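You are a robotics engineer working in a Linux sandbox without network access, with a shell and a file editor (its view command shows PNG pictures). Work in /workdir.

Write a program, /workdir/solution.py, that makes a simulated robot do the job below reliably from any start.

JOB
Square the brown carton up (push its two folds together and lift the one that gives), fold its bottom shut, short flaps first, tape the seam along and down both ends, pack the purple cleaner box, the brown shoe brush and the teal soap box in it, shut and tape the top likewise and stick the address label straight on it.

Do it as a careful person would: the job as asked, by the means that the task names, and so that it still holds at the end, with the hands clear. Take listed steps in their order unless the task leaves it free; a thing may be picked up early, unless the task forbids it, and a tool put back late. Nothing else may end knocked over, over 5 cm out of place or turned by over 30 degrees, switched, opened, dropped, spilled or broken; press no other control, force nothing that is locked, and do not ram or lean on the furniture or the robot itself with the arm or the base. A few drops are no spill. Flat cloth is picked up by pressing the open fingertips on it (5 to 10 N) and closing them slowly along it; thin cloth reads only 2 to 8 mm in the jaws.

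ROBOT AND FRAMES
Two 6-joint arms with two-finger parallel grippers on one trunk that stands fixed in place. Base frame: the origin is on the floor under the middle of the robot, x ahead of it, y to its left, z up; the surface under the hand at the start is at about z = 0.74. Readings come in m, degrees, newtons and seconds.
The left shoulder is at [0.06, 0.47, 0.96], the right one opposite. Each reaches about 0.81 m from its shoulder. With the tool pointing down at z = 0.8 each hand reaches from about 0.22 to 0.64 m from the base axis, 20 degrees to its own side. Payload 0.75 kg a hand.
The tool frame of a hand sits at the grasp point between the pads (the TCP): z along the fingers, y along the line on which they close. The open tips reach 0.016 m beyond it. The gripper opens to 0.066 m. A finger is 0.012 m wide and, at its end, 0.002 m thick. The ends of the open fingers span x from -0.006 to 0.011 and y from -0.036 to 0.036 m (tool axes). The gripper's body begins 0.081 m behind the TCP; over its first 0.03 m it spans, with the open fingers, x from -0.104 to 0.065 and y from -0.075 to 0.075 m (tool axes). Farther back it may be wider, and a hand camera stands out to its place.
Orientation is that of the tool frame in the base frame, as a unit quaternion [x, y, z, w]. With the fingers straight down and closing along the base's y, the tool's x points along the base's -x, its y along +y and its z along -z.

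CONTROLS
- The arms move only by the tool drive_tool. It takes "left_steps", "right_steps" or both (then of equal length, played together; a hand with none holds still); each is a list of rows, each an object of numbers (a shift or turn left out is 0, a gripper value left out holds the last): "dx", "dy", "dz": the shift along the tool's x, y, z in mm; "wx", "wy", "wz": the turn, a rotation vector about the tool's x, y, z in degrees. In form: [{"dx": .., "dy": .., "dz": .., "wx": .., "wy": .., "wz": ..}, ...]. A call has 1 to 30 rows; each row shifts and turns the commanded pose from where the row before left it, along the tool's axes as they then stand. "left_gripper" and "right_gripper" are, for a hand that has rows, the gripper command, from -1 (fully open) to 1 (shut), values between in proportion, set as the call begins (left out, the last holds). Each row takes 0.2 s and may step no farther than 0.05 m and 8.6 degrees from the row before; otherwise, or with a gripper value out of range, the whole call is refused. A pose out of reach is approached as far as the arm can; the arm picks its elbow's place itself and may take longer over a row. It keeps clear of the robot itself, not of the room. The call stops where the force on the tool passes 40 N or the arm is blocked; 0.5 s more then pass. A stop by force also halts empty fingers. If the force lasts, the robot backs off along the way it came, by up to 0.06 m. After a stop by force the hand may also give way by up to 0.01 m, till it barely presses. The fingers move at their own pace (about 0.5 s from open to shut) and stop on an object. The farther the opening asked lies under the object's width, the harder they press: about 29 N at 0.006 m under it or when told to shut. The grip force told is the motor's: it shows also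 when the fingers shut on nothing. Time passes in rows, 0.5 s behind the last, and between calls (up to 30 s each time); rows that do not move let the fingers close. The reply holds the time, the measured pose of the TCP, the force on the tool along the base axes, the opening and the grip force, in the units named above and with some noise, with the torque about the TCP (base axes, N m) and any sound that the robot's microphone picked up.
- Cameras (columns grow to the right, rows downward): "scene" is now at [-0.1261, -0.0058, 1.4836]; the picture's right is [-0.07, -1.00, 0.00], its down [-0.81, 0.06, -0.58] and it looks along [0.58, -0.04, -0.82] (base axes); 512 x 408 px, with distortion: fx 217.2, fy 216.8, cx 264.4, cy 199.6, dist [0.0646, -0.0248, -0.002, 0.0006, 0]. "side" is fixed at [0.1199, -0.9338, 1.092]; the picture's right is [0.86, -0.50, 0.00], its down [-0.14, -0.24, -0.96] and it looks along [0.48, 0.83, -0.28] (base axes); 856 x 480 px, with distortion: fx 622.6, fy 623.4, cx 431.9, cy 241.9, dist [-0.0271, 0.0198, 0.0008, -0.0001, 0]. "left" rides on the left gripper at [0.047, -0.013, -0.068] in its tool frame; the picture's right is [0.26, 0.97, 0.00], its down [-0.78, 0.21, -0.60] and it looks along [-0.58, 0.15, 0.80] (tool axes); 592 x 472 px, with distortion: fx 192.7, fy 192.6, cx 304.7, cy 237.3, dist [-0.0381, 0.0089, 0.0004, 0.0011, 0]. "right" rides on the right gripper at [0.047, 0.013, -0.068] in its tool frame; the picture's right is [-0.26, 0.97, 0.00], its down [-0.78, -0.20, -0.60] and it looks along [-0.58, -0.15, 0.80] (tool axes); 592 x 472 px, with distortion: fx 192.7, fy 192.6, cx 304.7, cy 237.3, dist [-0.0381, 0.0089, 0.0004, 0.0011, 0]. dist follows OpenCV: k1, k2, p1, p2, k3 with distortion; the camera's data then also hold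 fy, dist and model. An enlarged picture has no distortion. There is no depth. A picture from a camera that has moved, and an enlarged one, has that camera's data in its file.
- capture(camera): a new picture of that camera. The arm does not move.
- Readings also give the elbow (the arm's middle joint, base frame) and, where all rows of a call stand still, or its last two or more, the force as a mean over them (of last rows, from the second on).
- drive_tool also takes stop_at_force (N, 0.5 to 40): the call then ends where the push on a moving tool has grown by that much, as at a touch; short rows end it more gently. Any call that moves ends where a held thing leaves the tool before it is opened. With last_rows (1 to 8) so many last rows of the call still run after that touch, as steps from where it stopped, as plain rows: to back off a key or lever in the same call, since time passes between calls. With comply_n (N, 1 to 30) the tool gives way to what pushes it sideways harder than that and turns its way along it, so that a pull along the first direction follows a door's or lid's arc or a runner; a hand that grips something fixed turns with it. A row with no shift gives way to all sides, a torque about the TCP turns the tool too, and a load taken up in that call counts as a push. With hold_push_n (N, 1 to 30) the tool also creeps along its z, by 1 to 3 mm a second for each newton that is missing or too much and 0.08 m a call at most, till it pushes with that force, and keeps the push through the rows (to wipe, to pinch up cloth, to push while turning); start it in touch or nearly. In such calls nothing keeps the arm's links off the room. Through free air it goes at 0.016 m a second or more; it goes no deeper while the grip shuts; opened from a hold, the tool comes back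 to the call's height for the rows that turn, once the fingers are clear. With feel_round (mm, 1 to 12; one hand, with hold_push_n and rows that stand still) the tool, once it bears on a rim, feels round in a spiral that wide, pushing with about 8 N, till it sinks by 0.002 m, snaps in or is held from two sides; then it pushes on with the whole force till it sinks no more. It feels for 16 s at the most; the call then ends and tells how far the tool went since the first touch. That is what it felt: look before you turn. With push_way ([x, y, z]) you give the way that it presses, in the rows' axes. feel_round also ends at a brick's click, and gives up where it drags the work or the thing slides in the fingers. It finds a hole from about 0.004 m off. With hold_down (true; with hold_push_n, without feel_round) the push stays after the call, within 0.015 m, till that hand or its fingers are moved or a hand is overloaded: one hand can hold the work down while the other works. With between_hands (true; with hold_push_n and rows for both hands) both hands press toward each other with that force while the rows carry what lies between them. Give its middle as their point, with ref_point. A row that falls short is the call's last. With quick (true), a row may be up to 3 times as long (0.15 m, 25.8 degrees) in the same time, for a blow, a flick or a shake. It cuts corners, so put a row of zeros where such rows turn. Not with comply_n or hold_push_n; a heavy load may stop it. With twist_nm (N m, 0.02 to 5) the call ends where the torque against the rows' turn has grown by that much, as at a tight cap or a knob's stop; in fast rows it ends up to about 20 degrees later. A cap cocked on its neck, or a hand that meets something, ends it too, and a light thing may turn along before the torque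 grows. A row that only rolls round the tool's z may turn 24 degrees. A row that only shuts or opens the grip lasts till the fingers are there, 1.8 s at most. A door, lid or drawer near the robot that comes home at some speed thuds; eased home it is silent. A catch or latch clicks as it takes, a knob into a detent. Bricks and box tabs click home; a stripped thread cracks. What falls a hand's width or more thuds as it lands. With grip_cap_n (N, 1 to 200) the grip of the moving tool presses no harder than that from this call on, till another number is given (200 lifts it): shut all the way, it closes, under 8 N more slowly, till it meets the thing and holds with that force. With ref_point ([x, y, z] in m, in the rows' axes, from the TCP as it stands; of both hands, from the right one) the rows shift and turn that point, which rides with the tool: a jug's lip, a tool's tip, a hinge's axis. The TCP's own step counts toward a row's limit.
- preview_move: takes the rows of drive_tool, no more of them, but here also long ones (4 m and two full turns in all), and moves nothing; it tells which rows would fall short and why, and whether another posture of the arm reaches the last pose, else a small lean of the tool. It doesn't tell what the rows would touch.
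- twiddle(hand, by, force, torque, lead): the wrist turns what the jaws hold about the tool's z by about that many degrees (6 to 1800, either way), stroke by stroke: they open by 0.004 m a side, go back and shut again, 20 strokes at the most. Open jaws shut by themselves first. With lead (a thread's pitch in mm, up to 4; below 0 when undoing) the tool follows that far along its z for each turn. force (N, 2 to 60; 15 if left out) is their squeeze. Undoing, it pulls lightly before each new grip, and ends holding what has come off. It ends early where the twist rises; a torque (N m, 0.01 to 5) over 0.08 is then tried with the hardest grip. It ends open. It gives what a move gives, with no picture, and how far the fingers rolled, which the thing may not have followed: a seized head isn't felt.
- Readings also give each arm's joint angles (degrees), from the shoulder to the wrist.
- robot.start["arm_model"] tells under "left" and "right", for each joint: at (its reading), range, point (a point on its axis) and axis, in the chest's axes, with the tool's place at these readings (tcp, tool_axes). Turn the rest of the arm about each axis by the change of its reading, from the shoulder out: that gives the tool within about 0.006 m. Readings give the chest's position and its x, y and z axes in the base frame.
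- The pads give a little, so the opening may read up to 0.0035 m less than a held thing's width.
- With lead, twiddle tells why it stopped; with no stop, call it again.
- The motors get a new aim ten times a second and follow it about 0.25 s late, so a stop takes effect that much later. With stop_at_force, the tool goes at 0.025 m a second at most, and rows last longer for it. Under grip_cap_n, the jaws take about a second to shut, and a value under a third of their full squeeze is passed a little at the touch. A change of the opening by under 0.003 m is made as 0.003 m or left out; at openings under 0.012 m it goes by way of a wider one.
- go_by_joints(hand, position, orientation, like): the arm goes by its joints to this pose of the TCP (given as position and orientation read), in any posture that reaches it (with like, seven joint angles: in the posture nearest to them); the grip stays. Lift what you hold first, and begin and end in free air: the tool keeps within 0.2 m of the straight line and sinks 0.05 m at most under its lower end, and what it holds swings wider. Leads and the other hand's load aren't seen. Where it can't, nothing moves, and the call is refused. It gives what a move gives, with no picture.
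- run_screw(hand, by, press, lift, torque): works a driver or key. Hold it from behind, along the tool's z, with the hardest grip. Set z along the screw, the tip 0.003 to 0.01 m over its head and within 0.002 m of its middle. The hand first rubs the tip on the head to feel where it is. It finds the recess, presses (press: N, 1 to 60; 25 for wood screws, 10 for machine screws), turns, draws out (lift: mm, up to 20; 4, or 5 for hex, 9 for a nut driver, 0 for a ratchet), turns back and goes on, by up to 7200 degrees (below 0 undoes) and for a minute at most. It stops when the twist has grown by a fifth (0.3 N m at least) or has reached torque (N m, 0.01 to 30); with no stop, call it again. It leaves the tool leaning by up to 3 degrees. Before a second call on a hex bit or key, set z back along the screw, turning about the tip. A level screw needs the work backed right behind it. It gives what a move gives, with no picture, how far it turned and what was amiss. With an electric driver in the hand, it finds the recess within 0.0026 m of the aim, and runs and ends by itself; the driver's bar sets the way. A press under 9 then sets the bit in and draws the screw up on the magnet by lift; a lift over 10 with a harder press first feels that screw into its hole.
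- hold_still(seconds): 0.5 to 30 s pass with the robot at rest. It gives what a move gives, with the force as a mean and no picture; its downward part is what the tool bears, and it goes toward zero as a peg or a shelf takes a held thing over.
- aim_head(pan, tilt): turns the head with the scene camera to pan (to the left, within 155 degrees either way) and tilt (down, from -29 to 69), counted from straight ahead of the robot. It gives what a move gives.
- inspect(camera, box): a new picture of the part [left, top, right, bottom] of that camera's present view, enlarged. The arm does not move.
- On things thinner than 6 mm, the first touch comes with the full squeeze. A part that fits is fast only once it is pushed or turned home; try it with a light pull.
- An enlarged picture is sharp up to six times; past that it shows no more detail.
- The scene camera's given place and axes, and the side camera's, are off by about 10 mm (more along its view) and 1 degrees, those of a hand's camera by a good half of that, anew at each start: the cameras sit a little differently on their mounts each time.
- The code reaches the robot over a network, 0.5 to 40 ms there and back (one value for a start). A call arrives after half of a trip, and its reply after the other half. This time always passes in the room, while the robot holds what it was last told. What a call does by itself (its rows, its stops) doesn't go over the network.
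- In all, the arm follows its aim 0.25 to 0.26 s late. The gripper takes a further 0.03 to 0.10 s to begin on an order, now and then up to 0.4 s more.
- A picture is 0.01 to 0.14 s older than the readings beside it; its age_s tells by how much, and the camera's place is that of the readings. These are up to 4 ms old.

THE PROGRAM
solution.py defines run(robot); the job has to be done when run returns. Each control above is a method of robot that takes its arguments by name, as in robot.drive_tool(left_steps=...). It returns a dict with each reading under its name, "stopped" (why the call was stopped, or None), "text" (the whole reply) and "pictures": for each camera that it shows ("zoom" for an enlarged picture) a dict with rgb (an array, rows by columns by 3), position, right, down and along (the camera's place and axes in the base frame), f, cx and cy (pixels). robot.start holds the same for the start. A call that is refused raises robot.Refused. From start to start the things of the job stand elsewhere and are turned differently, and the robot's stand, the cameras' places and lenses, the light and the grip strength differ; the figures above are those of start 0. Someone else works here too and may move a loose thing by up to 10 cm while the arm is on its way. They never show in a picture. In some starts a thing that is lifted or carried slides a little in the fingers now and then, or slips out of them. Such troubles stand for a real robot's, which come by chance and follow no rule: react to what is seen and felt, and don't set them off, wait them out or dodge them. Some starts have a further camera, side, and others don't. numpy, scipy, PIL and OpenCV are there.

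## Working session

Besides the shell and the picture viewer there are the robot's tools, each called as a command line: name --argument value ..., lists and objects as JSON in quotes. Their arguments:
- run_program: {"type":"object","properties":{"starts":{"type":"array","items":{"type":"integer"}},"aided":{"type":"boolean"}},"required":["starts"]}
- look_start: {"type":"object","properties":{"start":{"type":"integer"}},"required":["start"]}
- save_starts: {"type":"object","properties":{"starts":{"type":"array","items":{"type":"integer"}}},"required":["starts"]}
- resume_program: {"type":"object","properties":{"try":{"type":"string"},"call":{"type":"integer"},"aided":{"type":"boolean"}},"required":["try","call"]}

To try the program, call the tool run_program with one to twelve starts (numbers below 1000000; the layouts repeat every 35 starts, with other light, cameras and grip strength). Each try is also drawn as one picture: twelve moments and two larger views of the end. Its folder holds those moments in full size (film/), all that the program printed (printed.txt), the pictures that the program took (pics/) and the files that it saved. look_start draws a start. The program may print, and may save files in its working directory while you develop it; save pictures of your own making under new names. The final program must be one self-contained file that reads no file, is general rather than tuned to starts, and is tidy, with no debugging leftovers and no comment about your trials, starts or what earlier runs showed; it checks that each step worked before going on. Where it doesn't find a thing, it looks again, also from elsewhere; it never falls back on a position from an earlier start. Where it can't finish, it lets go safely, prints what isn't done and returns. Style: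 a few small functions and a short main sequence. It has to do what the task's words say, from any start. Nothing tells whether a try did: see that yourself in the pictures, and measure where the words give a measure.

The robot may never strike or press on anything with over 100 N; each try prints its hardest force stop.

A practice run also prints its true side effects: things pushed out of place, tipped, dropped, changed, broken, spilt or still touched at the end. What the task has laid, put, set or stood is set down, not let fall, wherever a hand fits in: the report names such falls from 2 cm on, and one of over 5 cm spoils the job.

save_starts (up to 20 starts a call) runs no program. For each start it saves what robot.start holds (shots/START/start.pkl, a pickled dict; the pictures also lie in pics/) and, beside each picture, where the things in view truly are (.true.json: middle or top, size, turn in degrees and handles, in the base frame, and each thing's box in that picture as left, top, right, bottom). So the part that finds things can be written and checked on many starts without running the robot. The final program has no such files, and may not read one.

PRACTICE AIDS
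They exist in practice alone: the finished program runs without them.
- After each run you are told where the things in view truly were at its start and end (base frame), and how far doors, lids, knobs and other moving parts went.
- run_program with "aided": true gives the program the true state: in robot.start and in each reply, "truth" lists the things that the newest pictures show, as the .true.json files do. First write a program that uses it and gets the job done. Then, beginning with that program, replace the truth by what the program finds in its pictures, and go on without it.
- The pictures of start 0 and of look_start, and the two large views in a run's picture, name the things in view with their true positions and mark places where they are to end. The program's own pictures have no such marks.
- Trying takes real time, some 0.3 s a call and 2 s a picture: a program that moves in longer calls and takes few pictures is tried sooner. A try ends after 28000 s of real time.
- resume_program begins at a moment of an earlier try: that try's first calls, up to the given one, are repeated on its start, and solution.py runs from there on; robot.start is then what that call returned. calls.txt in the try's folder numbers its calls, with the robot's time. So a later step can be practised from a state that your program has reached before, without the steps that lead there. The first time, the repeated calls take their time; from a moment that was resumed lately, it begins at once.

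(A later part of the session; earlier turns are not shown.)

```bash
cd /workdir; cut -c1-170 runs/072_start5/log.txt | grep -v "^  *[a-z]*:.*centre" | head -80
```

```text
state from /workdir/runs/071_start5/states.pkl 2 0.00029999999999996696
 129  131.7 stiff:1              d13 L[2 1 3] w0 F12 R[ 0  0 -1] w66 F12 
 130  134.2 stiff:6              d10 R[-2 -1 -2] w66 F6 
 131  136.0 stiff:6              d6  R[ 1  0 28] w65 F9 stopped in row 6 (right hand):  at 68 N
stop [-0.4 -4.3  7.8]
 132  137.4 stiff:10             d4  R[-3  1 -2] w66 F9 
 133  139.2 stiff:10             g0  R[-24 -74 175] w66 F8 
 134  141.3 stiff:6              d7  R[3 0 0] w66 F9 
 135  143.1 stiff:6              d6  R[-3 -1 -1] w66 F5 
 136  144.0 stiff:8              d2  R[-2 -1 -2] w66 F6 
      z 8 [1.4 1.2 5.8] [-0.27  0.25  0.05] [ 0.04  0.27  0.2   0.09  0.1  -0.13]
 137  145.0 stiff:8              d2  R[-2 -1 -2] w66 F6 
      z 4 [3.4 2.1 5. ] [-0.27  0.22  0.13] [ 0.04  0.02  0.49  0.19 -0.35 -0.13]
 138  145.9 stiff:8              d2  R[-3 -1  1] w66 F16 
      z 0 [-1.8 -2.8 15.9] [0.06 0.36 0.14] [ 0.04 -0.43  0.6   0.19  0.   -0.33]
 139  146.8 stiff:8              d2  R[-3 -1  5] w65 F26 
      z -4 [-5.5 -5.8 25. ] [0.23 0.42 0.22] [ 0.04 -1.09  0.61  0.29  0.55 -0.63]
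 140  148.0 stiff:8              d2  R[-2 -1  9] w65 F6 stopped in row 2 (right hand):  at 40 N
stop [-0.7 -1.7  5.8]
 141  149.3 stiff:10             d4  R[ 2  0 -2] w66 F7 
 142  150.6 stiff:10             g0  R[ -51 -108  157] w66 F11 
 143  153.4 stiff:6              d11 R[-2 -2 -1] w66 F14 
 144  155.3 stiff:6              d6  R[-3 -2 -3] w66 F6 
 145  156.3 stiff:8              d2  R[-3 -2 -4] w66 F5 
      z 8 [0.2 0.2 4.9] [-0.26  0.24 -0.02] [ 0.16  0.11  0.71 -0.01 -0.45  0.29]
 146  157.2 stiff:8              d2  R[-3 -2 -2] w66 F7 
      z 4 [-0.7 -0.9  7.4] [-0.15  0.2   0.03] [ 0.16 -0.06  0.7  -0.01 -0.37  0.29]
 147  158.1 stiff:8              d2  R[-3 -2  2] w65 F14 
      z 0 [-0.2 -2.  13.4] [-0.04  0.27  0.  ] [ 0.16 -0.54  0.71 -0.01 -0.    0.29]
 148  159.1 stiff:8              d2  R[-2 -1  6] w64 F20 
      z -4 [-3.1 -7.6 18.4] [0.01 0.32 0.09] [ 0.16 -1.02  0.72 -0.01  0.36  0.29]
 149  160.2 stiff:8              d2  R[-2 -1 10] w65 F6 stopped in row 2 (right hand):  at 40 N
stop [-1.8 -3.7  4.2]
 150  161.5 stiff:10             d4  R[ 0 -1 -3] w63 F8 
 151  163.2 stiff:10             g0  R[ -20 -307  158] w63 F11 
 152  166.0 stiff:6              d11 L[3 1 3] w0 F5 
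 153  167.7 stiff:6              d6  L[ 5 -2  3] w0 F11 
 154  168.7 stiff:8              d2  L[ 5 -2  3] w0 F9 
      z 8 [-5.8  2.6  6.3] [-0.15  0.12 -0.17] [-0.19 -0.11 -0.76 -0.43  0.38  0.35]
 155  169.6 stiff:8              d2  L[ 4 -2  2] w0 F10 
      z 4 [-6.8  3.9  6.2] [-0.22  0.12 -0.17] [-0.19  0.08 -0.72 -0.36  0.28  0.39]
 156  170.6 stiff:8              d2  L[ 4 -2  2] w0 F10 
      z 0 [-7.9  4.3  5.2] [-0.2   0.14 -0.18] [-0.19 -0.02 -0.67 -0.39  0.28  0.33]
 157  171.5 stiff:8              d2  L[ 5 -2  3] w0 F13 
      z -4 [-8.1  3.8  9.3] [ 0.09  0.03 -0.06] [-0.19 -0.03 -0.8  -0.5   0.26  0.14]
 158  172.4 stiff:8              d2  L[ 6 -2  6] w0 F20 
      z -8 [-7.3  9.4 16.2] [ 0.43  0.07 -0.08] [-0.49 -0.44 -0.63 -0.39  0.94 -0.36]
 159  173.4 stiff:8              d2  L[ 6 -2 10] w0 F37 
      z -12 [-13.   18.1  29.2] [ 0.53  0.19 -0.2 ] [-0.69 -1.06 -0.45 -0.97  1.31  0.03]
 160  174.5 stiff:8              d2  L[ 5 -2 14] w0 F4 stopped in row 2 (left hand):  at 46 N
stop [2.1 2.2 2.4]
 161  176.0 stiff:10             d5  L[ 2  1 -1] w0 F7 
 162  177.9 stiff:10             g0  L[-53  70 156] w0 F8 
 163  180.1 stiff:6              d8  L[-1 -1 -2] w0 F12 
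 164  181.8 stiff:6              d6  L[-5  1 -3] w0 F5 
 165  182.8 stiff:8              d2  L[-4  2 -3] w0 F4 
      z 8 [-0.2 -0.7  4.2] [ 0.2   0.28 -0.14] [ 0.22  0.15  0.52  0.58 -0.03 -0.67]
 166  183.7 stiff:8              d2  L[-2 -1 -2] w0 F11 
      z 4 [-5.5  7.3  5.3] [ 0.21  0.28 -0.15] [ 0.22  0.36 -0.35 -0.08  0.36 -0.05]
 167  184.6 stiff:8              d2  L[-1 -2  0] w0 F9 
      z 0 [-5.   6.2  4.2] [ 0.19  0.31 -0.14] [ 0.22  0.17 -0.41 -0.26  0.35  0.09]
 168  185.7 stiff:8              d2  L[-1 -2  2] w0 F20 
      z -4 [-4.8 10.7 16.1] [ 0.35  0.57 -0.29] [ 0.22 -0.13 -0.37 -0.35  0.52  0.05]
 169  186.6 stiff:8              d2  L[-1 -3  6] w0 F27 
      z -8 [-5.7 13.3 22.7] [ 0.38  0.59 -0.33] [ 0.22 -0.73 -0.21 -0.37  0.69 -0.18]
 170  187.6 stiff:8              d2  L[-1 -3 10] w0 F35 
      z -12 [-8.4 19.  28.3] [ 0.34  0.55 -0.31] [ 0.22 -1.33 -0.14 -0.7   1.15  0.11]
 171  188.7 stiff:8              d2  L[-1 -3 14] w0 F3 stopped in row 2 (left hand):  at 46 N
stop [-0.6  0.9  2.4]
 172  190.2 stiff:10             d5  L[ 2 -2 -2] w0 F7 
 173  191.8 stiff:10             g0  L[-21 191 158] w0 F11 
END 174 191.8 c[ 0.476 -0.076  0.746] yaw-88.5 uz0.00 vz0.01 th2 

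    brown carton: {'centre': [0.474, -0.001, 0.742], 'size': [0.22, 0.091, 0.004], 'yaw': -88.0, 'tilt': 0, 'foot_top_z': [0.74, 0.743]} 
    purple cleaner box: {'centre': [0.483, 0.316, 0.761], 'size': [0.135, 0.042, 0.042], 'yaw': 3.0, 'tilt': 0, 'foot_top_z': [0.74, 0.782]} 
    brown carton inside: {'top': [0.434, -0.002, 0.818], 'size': [0.208, 0.138], 'yaw': -88.0} 
    brown shoe brush: {'centre': [0.333, 0.685, 0.756], 'size': [0.104, 0.04, 0.033], 'yaw': -1.0, 'tilt': 0, 'foot_top_z': [0.74, 0.773]} 
    teal soap box: {'centre': [0.461, 0.709, 0.754], 'size': [0.07, 0.045, 0.028], 'yaw': -180.0, 'tilt': 0, 'foot_top_z': [0.74, 0.768]} 
    address label: {'centre': [0.595, 0.175, 0.815], 'size': [0.06, 0.09, 0.0], 'yaw': -94.0, 'tilt': 0, 'foot_top_z': [0.814, 0.816]} 
    red tape gun: {'centre': [0.424, -0.368, 0.769], 'size': [0.307, 0.125, 0.058], 'yaw': -4.0, 'tilt': 0, 'foot_top_z': [0.74, 0.798], 'handles': [[0.33, -0.379, 0.769]
```

```bash
cd /workdir; wc -l src/*.py tools/*.py
```

```text
   106 src/a_base.py
   263 src/b_robot.py
   118 src/c_view.py
   192 src/d_things.py
   152 src/e_eyes.py
    59 src/f_calibrate.py
    96 src/g_job.py
   143 src/h_goods.py
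   119 src/i_erect.py
   195 src/j_fold.py
   141 src/k_tape.py
    65 src/l_label.py
    60 src/m_main.py
     6 tools/build.py
    17 tools/col.py
    57 tools/design.py
    47 tools/design2.py
    17 tools/dev.py
    12 tools/ed.py
    31 tools/err.py
    11 tools/exp.py
    39 tools/fake.py
    19 tools/fric.py
    27 tools/fric2.py
    35 tools/fric3.py
    35 tools/fric4.py
    28 tools/layouts.py
    21 tools/mk_layouts.py
    97 tools/mock.py
    14 tools/mont.py
    21 tools/scan1.py
    21 tools/scan2.py
    23 tools/scan3.py
    24 tools/stiff.py
    14 tools/stiff2.py
    11 tools/summ.py
    27 tools/t1.py
    34 tools/t2.py
    16 tools/t3.py
    20 tools/t4.py
    11 tools/t5.py
     8 tools/t6.py
    18 tools/t7.py
    12 tools/t8.py
    13 tools/t9.py
   117 tools/tail.py
    15 tools/topv.py
    13 tools/v.py
  2640 total
```

```bash
cd /workdir; cat src/a_base.py src/b_robot.py
```

```text
"""Erects, tapes, packs, closes and labels the brown carton with two arms.

Lengths are in metres, angles in degrees, places in the base frame. A pose is (position, rotation matrix).
Everything is found by fitting silhouettes of known shapes to the colours in the head camera's pictures.
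"""
import copy
import itertools
import math
import re
from dataclasses import dataclass, replace

import cv2
import numpy as np
from scipy.optimize import least_squares
from scipy.spatial.transform import Rotation

TABLE = 0.74
UP = np.array([0.0, 0.0, 1.0])
LEFT, RIGHT = "left", "right"
SIDE = {LEFT: 1, RIGHT: -1}


class Failed(Exception):
    """A step could not be done."""


class GaveUp(Exception):
    """A step failed again and again."""


# ------------------------------------------------------------------ geometry

def vec(*values):
    return np.array(values, float)


def sin(angle):
    return math.sin(math.radians(angle))


def cos(angle):
    return math.cos(math.radians(angle))


def unit(v):
    return np.asarray(v, float) / np.linalg.norm(v)


def wrap(angle, period=360):
    return (angle + period / 2) % period - period / 2


def turn(rotvec):
    return cv2.Rodrigues(np.radians(np.asarray(rotvec, float)))[0]


def turn_of(R):
    return Rotation.from_matrix(R).as_rotvec(degrees=True)


def rot_x(a):
    return np.array([[1, 0, 0], [0, cos(a), -sin(a)], [0, sin(a), cos(a)]])


def rot_y(a):
    return np.array([[cos(a), 0, sin(a)], [0, 1, 0], [-sin(a), 0, cos(a)]])


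def rot_z(a):
    return np.array([[cos(a), -sin(a), 0], [sin(a), cos(a), 0], [0, 0, 1]])


def heading(yaw):
    """The level direction at this yaw and the one to its left."""
    return vec(cos(yaw), sin(yaw), 0), vec(-sin(yaw), cos(yaw), 0)


def tilted(toward, angle):
    """Straight down, tilted toward a level direction."""
    return toward * sin(angle) - UP * cos(angle)


def frame(z, x):
    """The tool orientation with fingers along z and its x axis nearest to x."""
    z = unit(z)
    x = unit(x - (x @ z) * z)
    return np.column_stack([x, np.cross(z, x), z])


def blend(a, b, part):
    return a[0] + (b[0] - a[0]) * part, a[1] @ turn(turn_of(a[1].T @ b[1]) * part)


def shifted(pose, by):
    return pose[0] + by, pose[1]


def cuboid(xs, ys, zs):
    return np.array(list(itertools.product(xs, ys, zs)), float)


CORNERS = cuboid((-1, 1), (-1, 1), (-1, 1))


def cylinder(x, y, radius, zs):
    return np.array([(x + radius * cos(a), y + radius * sin(a), z) for z in zs for a in range(0, 360, 12)])


# ------------------------------------------------------------------ the arms

SHOULDER = {LEFT: vec(.06, .47, .96), RIGHT: vec(.06, -.47, .96)}
UPPER_ARM, FOREARM, HAND, KINK = .3059, .3, .2, 11.2
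LIMITS = np.array([(-175, 175), (-104, 70), (2, 178), (-175, 175), (-105, 126), (-175, 175)])
PLAY = vec(.22, .75, .56, .31, .36, .3)     # friction keeps each joint this far behind its aim
FINGERTIP, OPEN = vec(.003, 0, .016), .066
DOWN = np.diag([-1.0, 1.0, -1.0])
REST = {LEFT: (vec(.28, .50, 1.05), DOWN), RIGHT: (vec(.28, -.55, 1.05), DOWN)}
READY = {LEFT: (vec(.28, .28, 1.04), DOWN), RIGHT: (vec(.28, -.36, 1.04), DOWN)}


def forward(hand, q):
    s = -SIDE[hand]
    upper, fore = rot_z(s * q[0]) @ rot_y(q[1] + KINK), rot_z(s * q[0]) @ rot_y(q[1] + q[2])
    R = fore @ rot_z(s * q[3]) @ rot_y(q[4]) @ rot_z(s * q[5])
    return SHOULDER[hand] + upper[:, 2] * UPPER_ARM + fore[:, 2] * FOREARM + R[:, 2] * HAND, R


def to_wrist(hand, pose):
    return pose[0] - pose[1][:, 2] * HAND - SHOULDER[hand]


def inverse(hand, pose, near=None, flipped=False):
    """The joint angles for a pose, or None out of reach. Near, if given, decides on the wrist's posture."""
    d, s = to_wrist(hand, pose), -SIDE[hand]
    span = np.linalg.norm(d)
    if not .1 < span < UPPER_ARM + FOREARM - .002:
        return None
    pan, dip = np.degrees([math.atan2(d[1], d[0]), math.acos(d[2] / span)])
    upper = dip - math.degrees(math.acos((UPPER_ARM ** 2 + span ** 2 - FOREARM ** 2) / (2 * UPPER_ARM * span)))
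    fore = dip + math.degrees(math.acos((FOREARM ** 2 + span ** 2 - UPPER_ARM ** 2) / (2 * FOREARM * span)))
    M = (rot_z(pan) @ rot_y(fore)).T @ pose[1]
    wrist = np.degrees([s * math.atan2(M[1, 2], M[0, 2]), math.acos(np.clip(M[2, 2], -1, 1)),
                        s * math.atan2(M[2, 1], -M[2, 0])])
    q = vec(s * pan, upper - KINK, fore - upper + KINK, *wrist)
    postures = q, wrap(q * vec(1, 1, 1, 1, -1, 1) + vec(0, 0, 0, 180, 0, 180))
    if near is None:
        return postures[flipped]
    return min((near + wrap(k - near) for k in postures), key=lambda k: np.abs(k - near).sum())


def room(q):
    """How far the joints are from their ends."""
    return -99.0 if q is None else float(np.minimum(q - LIMITS[:, 0], LIMITS[:, 1] - q).min())


def reachable(hand, pose):
    """Whether the arm gets there with room to spare, clear of the robot's own platform."""
    (x, _, z), q = pose[0] - pose[1][:, 2] * .12, inverse(hand, pose)
    return (math.hypot(max(x - .17, 0), max(z - .83, 0)) > .085 and room(q) > 5 and q[4] > 15
            and np.linalg.norm(to_wrist(hand, pose)) < .594)


def spare_reach(hand, pose):
    """Roughly how much farther the arm could go before it is stretched or a joint is at its end."""
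    return min(.6 - np.linalg.norm(to_wrist(hand, pose)), room(inverse(hand, pose)) / 400)


def by_tip(point, R):
    return point - R @ FINGERTIP, R


def leaning(hand, pose, span=.588):
    """The pose, with the wrist leant toward the shoulder about the fingertips as far as the reach calls for."""
    tip = pose[0] + pose[1] @ FINGERTIP
    for _ in range(50):
        d = to_wrist(hand, pose)
        if np.linalg.norm(d) < span:
            break
        pose = by_tip(tip, turn(unit(np.cross(pose[1][:, 2], d))) @ pose[1])
    return pose


def rolled_within(hand, pose, least, most):
    """The pose, turned about the fingers no more than it takes to keep the last joint between these angles."""
    q, middle = inverse(hand, pose), (least + most) / 2
    return pose if q is None else forward(hand, np.r_[q[:5], np.clip(middle + wrap(q[5] - middle), least, most)])


def raised(waypoint, by):
    """A waypoint that much higher, or shifted by that vector; the hands lean if they have to."""
    return {hand: leaning(hand, shifted(pose, by if np.ndim(by) else UP * by)) for hand, pose in waypoint.items()}


def backed(waypoint, by):
    """A waypoint drawn back along the fingers."""
    return {hand: leaning(hand, shifted(pose, -pose[1][:, 2] * by)) for hand, pose in waypoint.items()}


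def rows_between(a, b, step, angle):
    distance, rotation = np.linalg.norm(b[0] - a[0]), np.linalg.norm(turn_of(a[1].T @ b[1]))
    return max(1, math.ceil(max(distance / step, rotation / angle) - 1e-6))


class Arm:
    """Where one arm is meant to be, and what is known of its errors."""

    def __init__(self, hand, reply):
        self.hand = hand
        self.offset = np.zeros(6)           # true joint angles minus those read
        self.flipped = False                # whether the wrist is to bend upward
        self.start_from(reply)

    def reading(self, reply):
        return np.delete(reply[f"{self.hand}_joint angles"], 2)

    def start_from(self, reply):
        self.joints = self.reading(reply) + self.offset
        self.way, self.bias = np.zeros(6), np.zeros(6)
        self.command = self.aim(self.joints)

    def aim(self, q):
        """The command that brings the arm to these joint angles in spite of its weight and friction."""
        upper, fore = sin(q[1] + KINK), sin(q[1] + q[2])
        hand = fore * cos(q[4]) + cos(q[1] + q[2]) * cos(q[3]) * sin(q[4])
        sag = vec(0, 1.17 * upper + .68 * fore + .16 * hand, .32 * fore + .13 * hand, 0, 0, 0)
        play = PLAY + vec(0, .39 * abs(sag[1]), 0, 0, 0, 0)
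        return forward(self.hand, q - self.offset + self.bias + play * self.way - sag)

    def aims(self, path):
        """The commands for a path of joint angles; the first one only takes up the play."""
        commands = []
        for q in path:
            self.way = np.where(np.abs(q - self.joints) > .02, np.sign(q - self.joints), self.way)
            commands += [self.aim(q)] if commands else [self.aim(self.joints), self.aim(q)]
            self.joints = q
        return commands

    def row(self, pose):
        p, R = self.command
        self.command = pose
        step = np.r_[R.T @ (pose[0] - p) * 1000, turn_of(R.T @ pose[1])]
        return dict(zip(("dx", "dy", "dz", "wx", "wy", "wz"), step.tolist()))


class Rig:
    """Moves the hands to true poses. A waypoint is a dict with a pose for one hand or for each."""

    def __init__(self, robot):
        self.robot, self.reply, self.heard = robot, robot.start, []
        self.arms = {hand: Arm(hand, robot.start) for hand in SIDE}

    def joints(self, hand):
        return self.arms[hand].reading(self.reply) + self.arms[hand].offset

    def pose(self, hand):
        return forward(hand, self.joints(hand))

    def goal(self, hand):
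        return forward(hand, self.arms[hand].joints)

    def goals(self):
        return {hand: self.goal(hand) for hand in SIDE}

    def lag(self, hand):
        """How far something keeps the hand from its goal."""
        return np.linalg.norm(self.pose(hand)[0] - self.goal(hand)[0])

    def width(self, hand):
        return self.reply[f"{hand}_gripper_width"]

    def wait(self, seconds):
        self.reply = self.robot.hold_still(seconds=seconds)

    def grip(self, widths):
        """Sets the opening of the jaws; 0 shuts them."""
        self.play({hand: [self.arms[hand].command] * 3 for hand in widths}, widths)

    def take(self, hands, least, most):
        """Shuts the jaws and checks that they hold something of about the right width."""
        self.grip(dict.fromkeys(hands, 0))
        if not all(least < self.width(hand) < most for hand in hands):
            raise Failed("the jaws did not close on the thing")

    def move(self, *waypoints, step=.04, jaws=None, settle=False):
        """Moves along straight lines, by this step at most in each row."""
        paths = {hand: [self.arms[hand].joints] for waypoint in waypoints for hand in waypoint}
        for waypoint in waypoints:
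            starts = {hand: forward(hand, path[-1]) for hand, path in paths.items()}
            rows = max(rows_between(starts[hand], pose, step, 7.5) for hand, pose in waypoint.items())
            for row, (hand, path) in itertools.product(range(rows), paths.items()):
                q = inverse(hand, blend(starts[hand], waypoint.get(hand, starts[hand]), (row + 1) / rows), path[-1])
                if room(q) < 1:
                    raise Failed(f"the {hand} arm does not reach")
                path.append(q)
        self.follow(paths, jaws, settle)

    def swing(self, waypoint, point=np.zeros(3), jaws=None, settle=False):
        """Turns the wrist joints evenly to a pose, while a point in the tool's frame goes straight there."""
        ends = {hand: inverse(hand, pose, flipped=self.arms[hand].flipped) for hand, pose in waypoint.items()}
        for hand, q in ends.items():
            if room(q) < 1:
                raise Failed(f"the {hand} arm does not reach")
        rows = max(max(math.ceil(np.abs(q - self.arms[hand].joints).max() / 7),
                       rows_between(self.goal(hand), waypoint[hand], .04, 7.5)) for hand, q in ends.items())
        self.follow({hand: straightened(hand, np.linspace(self.arms[hand].joints, q, rows + 1), point)
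                     for hand, q in ends.items()}, jaws, settle)

    def follow(self, paths, jaws, settle):
        self.play({hand: self.arms[hand].aims(path[1:]) for hand, path in paths.items()}, jaws)
        for hand in paths:                  # the arm may have flipped its wrist on the way
            q = inverse(hand, self.goal(hand), self.joints(hand))
            self.arms[hand].joints = self.arms[hand].joints if q is None else q
        for _ in range(2 if settle else 0):
            off = [hand for hand in paths if self.lag(hand) > .002]
            for arm in map(self.arms.get, off):
                error = arm.joints - self.joints(arm.hand)
                arm.bias = np.clip(arm.bias + error, -3, 3)
                arm.way = np.where(np.abs(error) > .15, np.sign(error), arm.way)
            if off:
                self.play({hand: [self.arms[hand].aim(self.arms[hand].joints)] for hand in off})

    def play(self, commands, jaws=None):
        """Sends commanded poses as rows, in as many calls as they need."""
        jaws = jaws or {}
        count = max(map(len, commands.values()))
        commands = {hand: [self.arms[hand].command] * count for hand in jaws} | commands
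        rows, last = [], {hand: self.arms[hand].command for hand in commands}
        for poses in zip(*commands.values()):
            poses = dict(zip(commands, poses))
            parts = max(rows_between(last[hand], pose, .049, 8.5) for hand, pose in poses.items())
            rows += [{h: blend(last[h], pose, (i + 1) / parts) for h, pose in poses.items()} for i in range(parts)]
            last = poses
        grippers = {f"{hand}_gripper": 1 - 2 * min(width / OPEN, 1) for hand, width in jaws.items()}
        for first in range(0, len(rows), 30):
            steps = {f"{h}_steps": [self.arms[h].row(row[h]) for row in rows[first:first + 30]] for h in commands}
            self.reply = self.robot.drive_tool(**steps, **grippers)
            self.heard += re.findall(r"\b(rip|snap)\b", self.reply["text"])
            trouble = self.reply["stopped"] or "out of reach" in self.reply["text"] and "a pose is out of reach"
            if trouble:
                for hand in commands:
                    self.arms[hand].start_from(self.reply)
                raise Failed(trouble)

    def jump(self, hand, pose, flipped=False):
        """Goes by the joints through free air; this also clears any drift of the commanded pose."""
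        arm = self.arms[hand]
        q, arm.flipped = inverse(hand, pose, flipped=flipped), flipped
        p, R = forward(hand, q - arm.offset)
        self.reply = self.robot.go_by_joints(hand=hand, position=p.tolist(), like=np.insert(q, 2, 0).tolist(),
                                             orientation=Rotation.from_matrix(R).as_quat().tolist())
        arm.start_from(self.reply)
        if self.reply["stopped"]:
            raise Failed(self.reply["stopped"])
        arm.joints, arm.command = q, (p, R)


def straightened(hand, path, point):
    """A path of joint angles, with shoulder and elbow set so that a point in the tool's frame goes straight."""
    def place(q):
        p, R = forward(hand, q)
        return p + R @ point

    for q, target in zip(path[1:-1], np.linspace(place(path[0]), place(path[-1]), len(path))[1:-1]):
        for _ in range(3):
            here = place(q)
            J = np.column_stack([place(q + nudge) - here for nudge in np.eye(6)[:3]])
            q[:3] += np.linalg.solve(J.T @ J + 2e-7 * np.eye(3), J.T @ (target - here))
            q[2] = max(q[2], KINK + 15)
    return path
```

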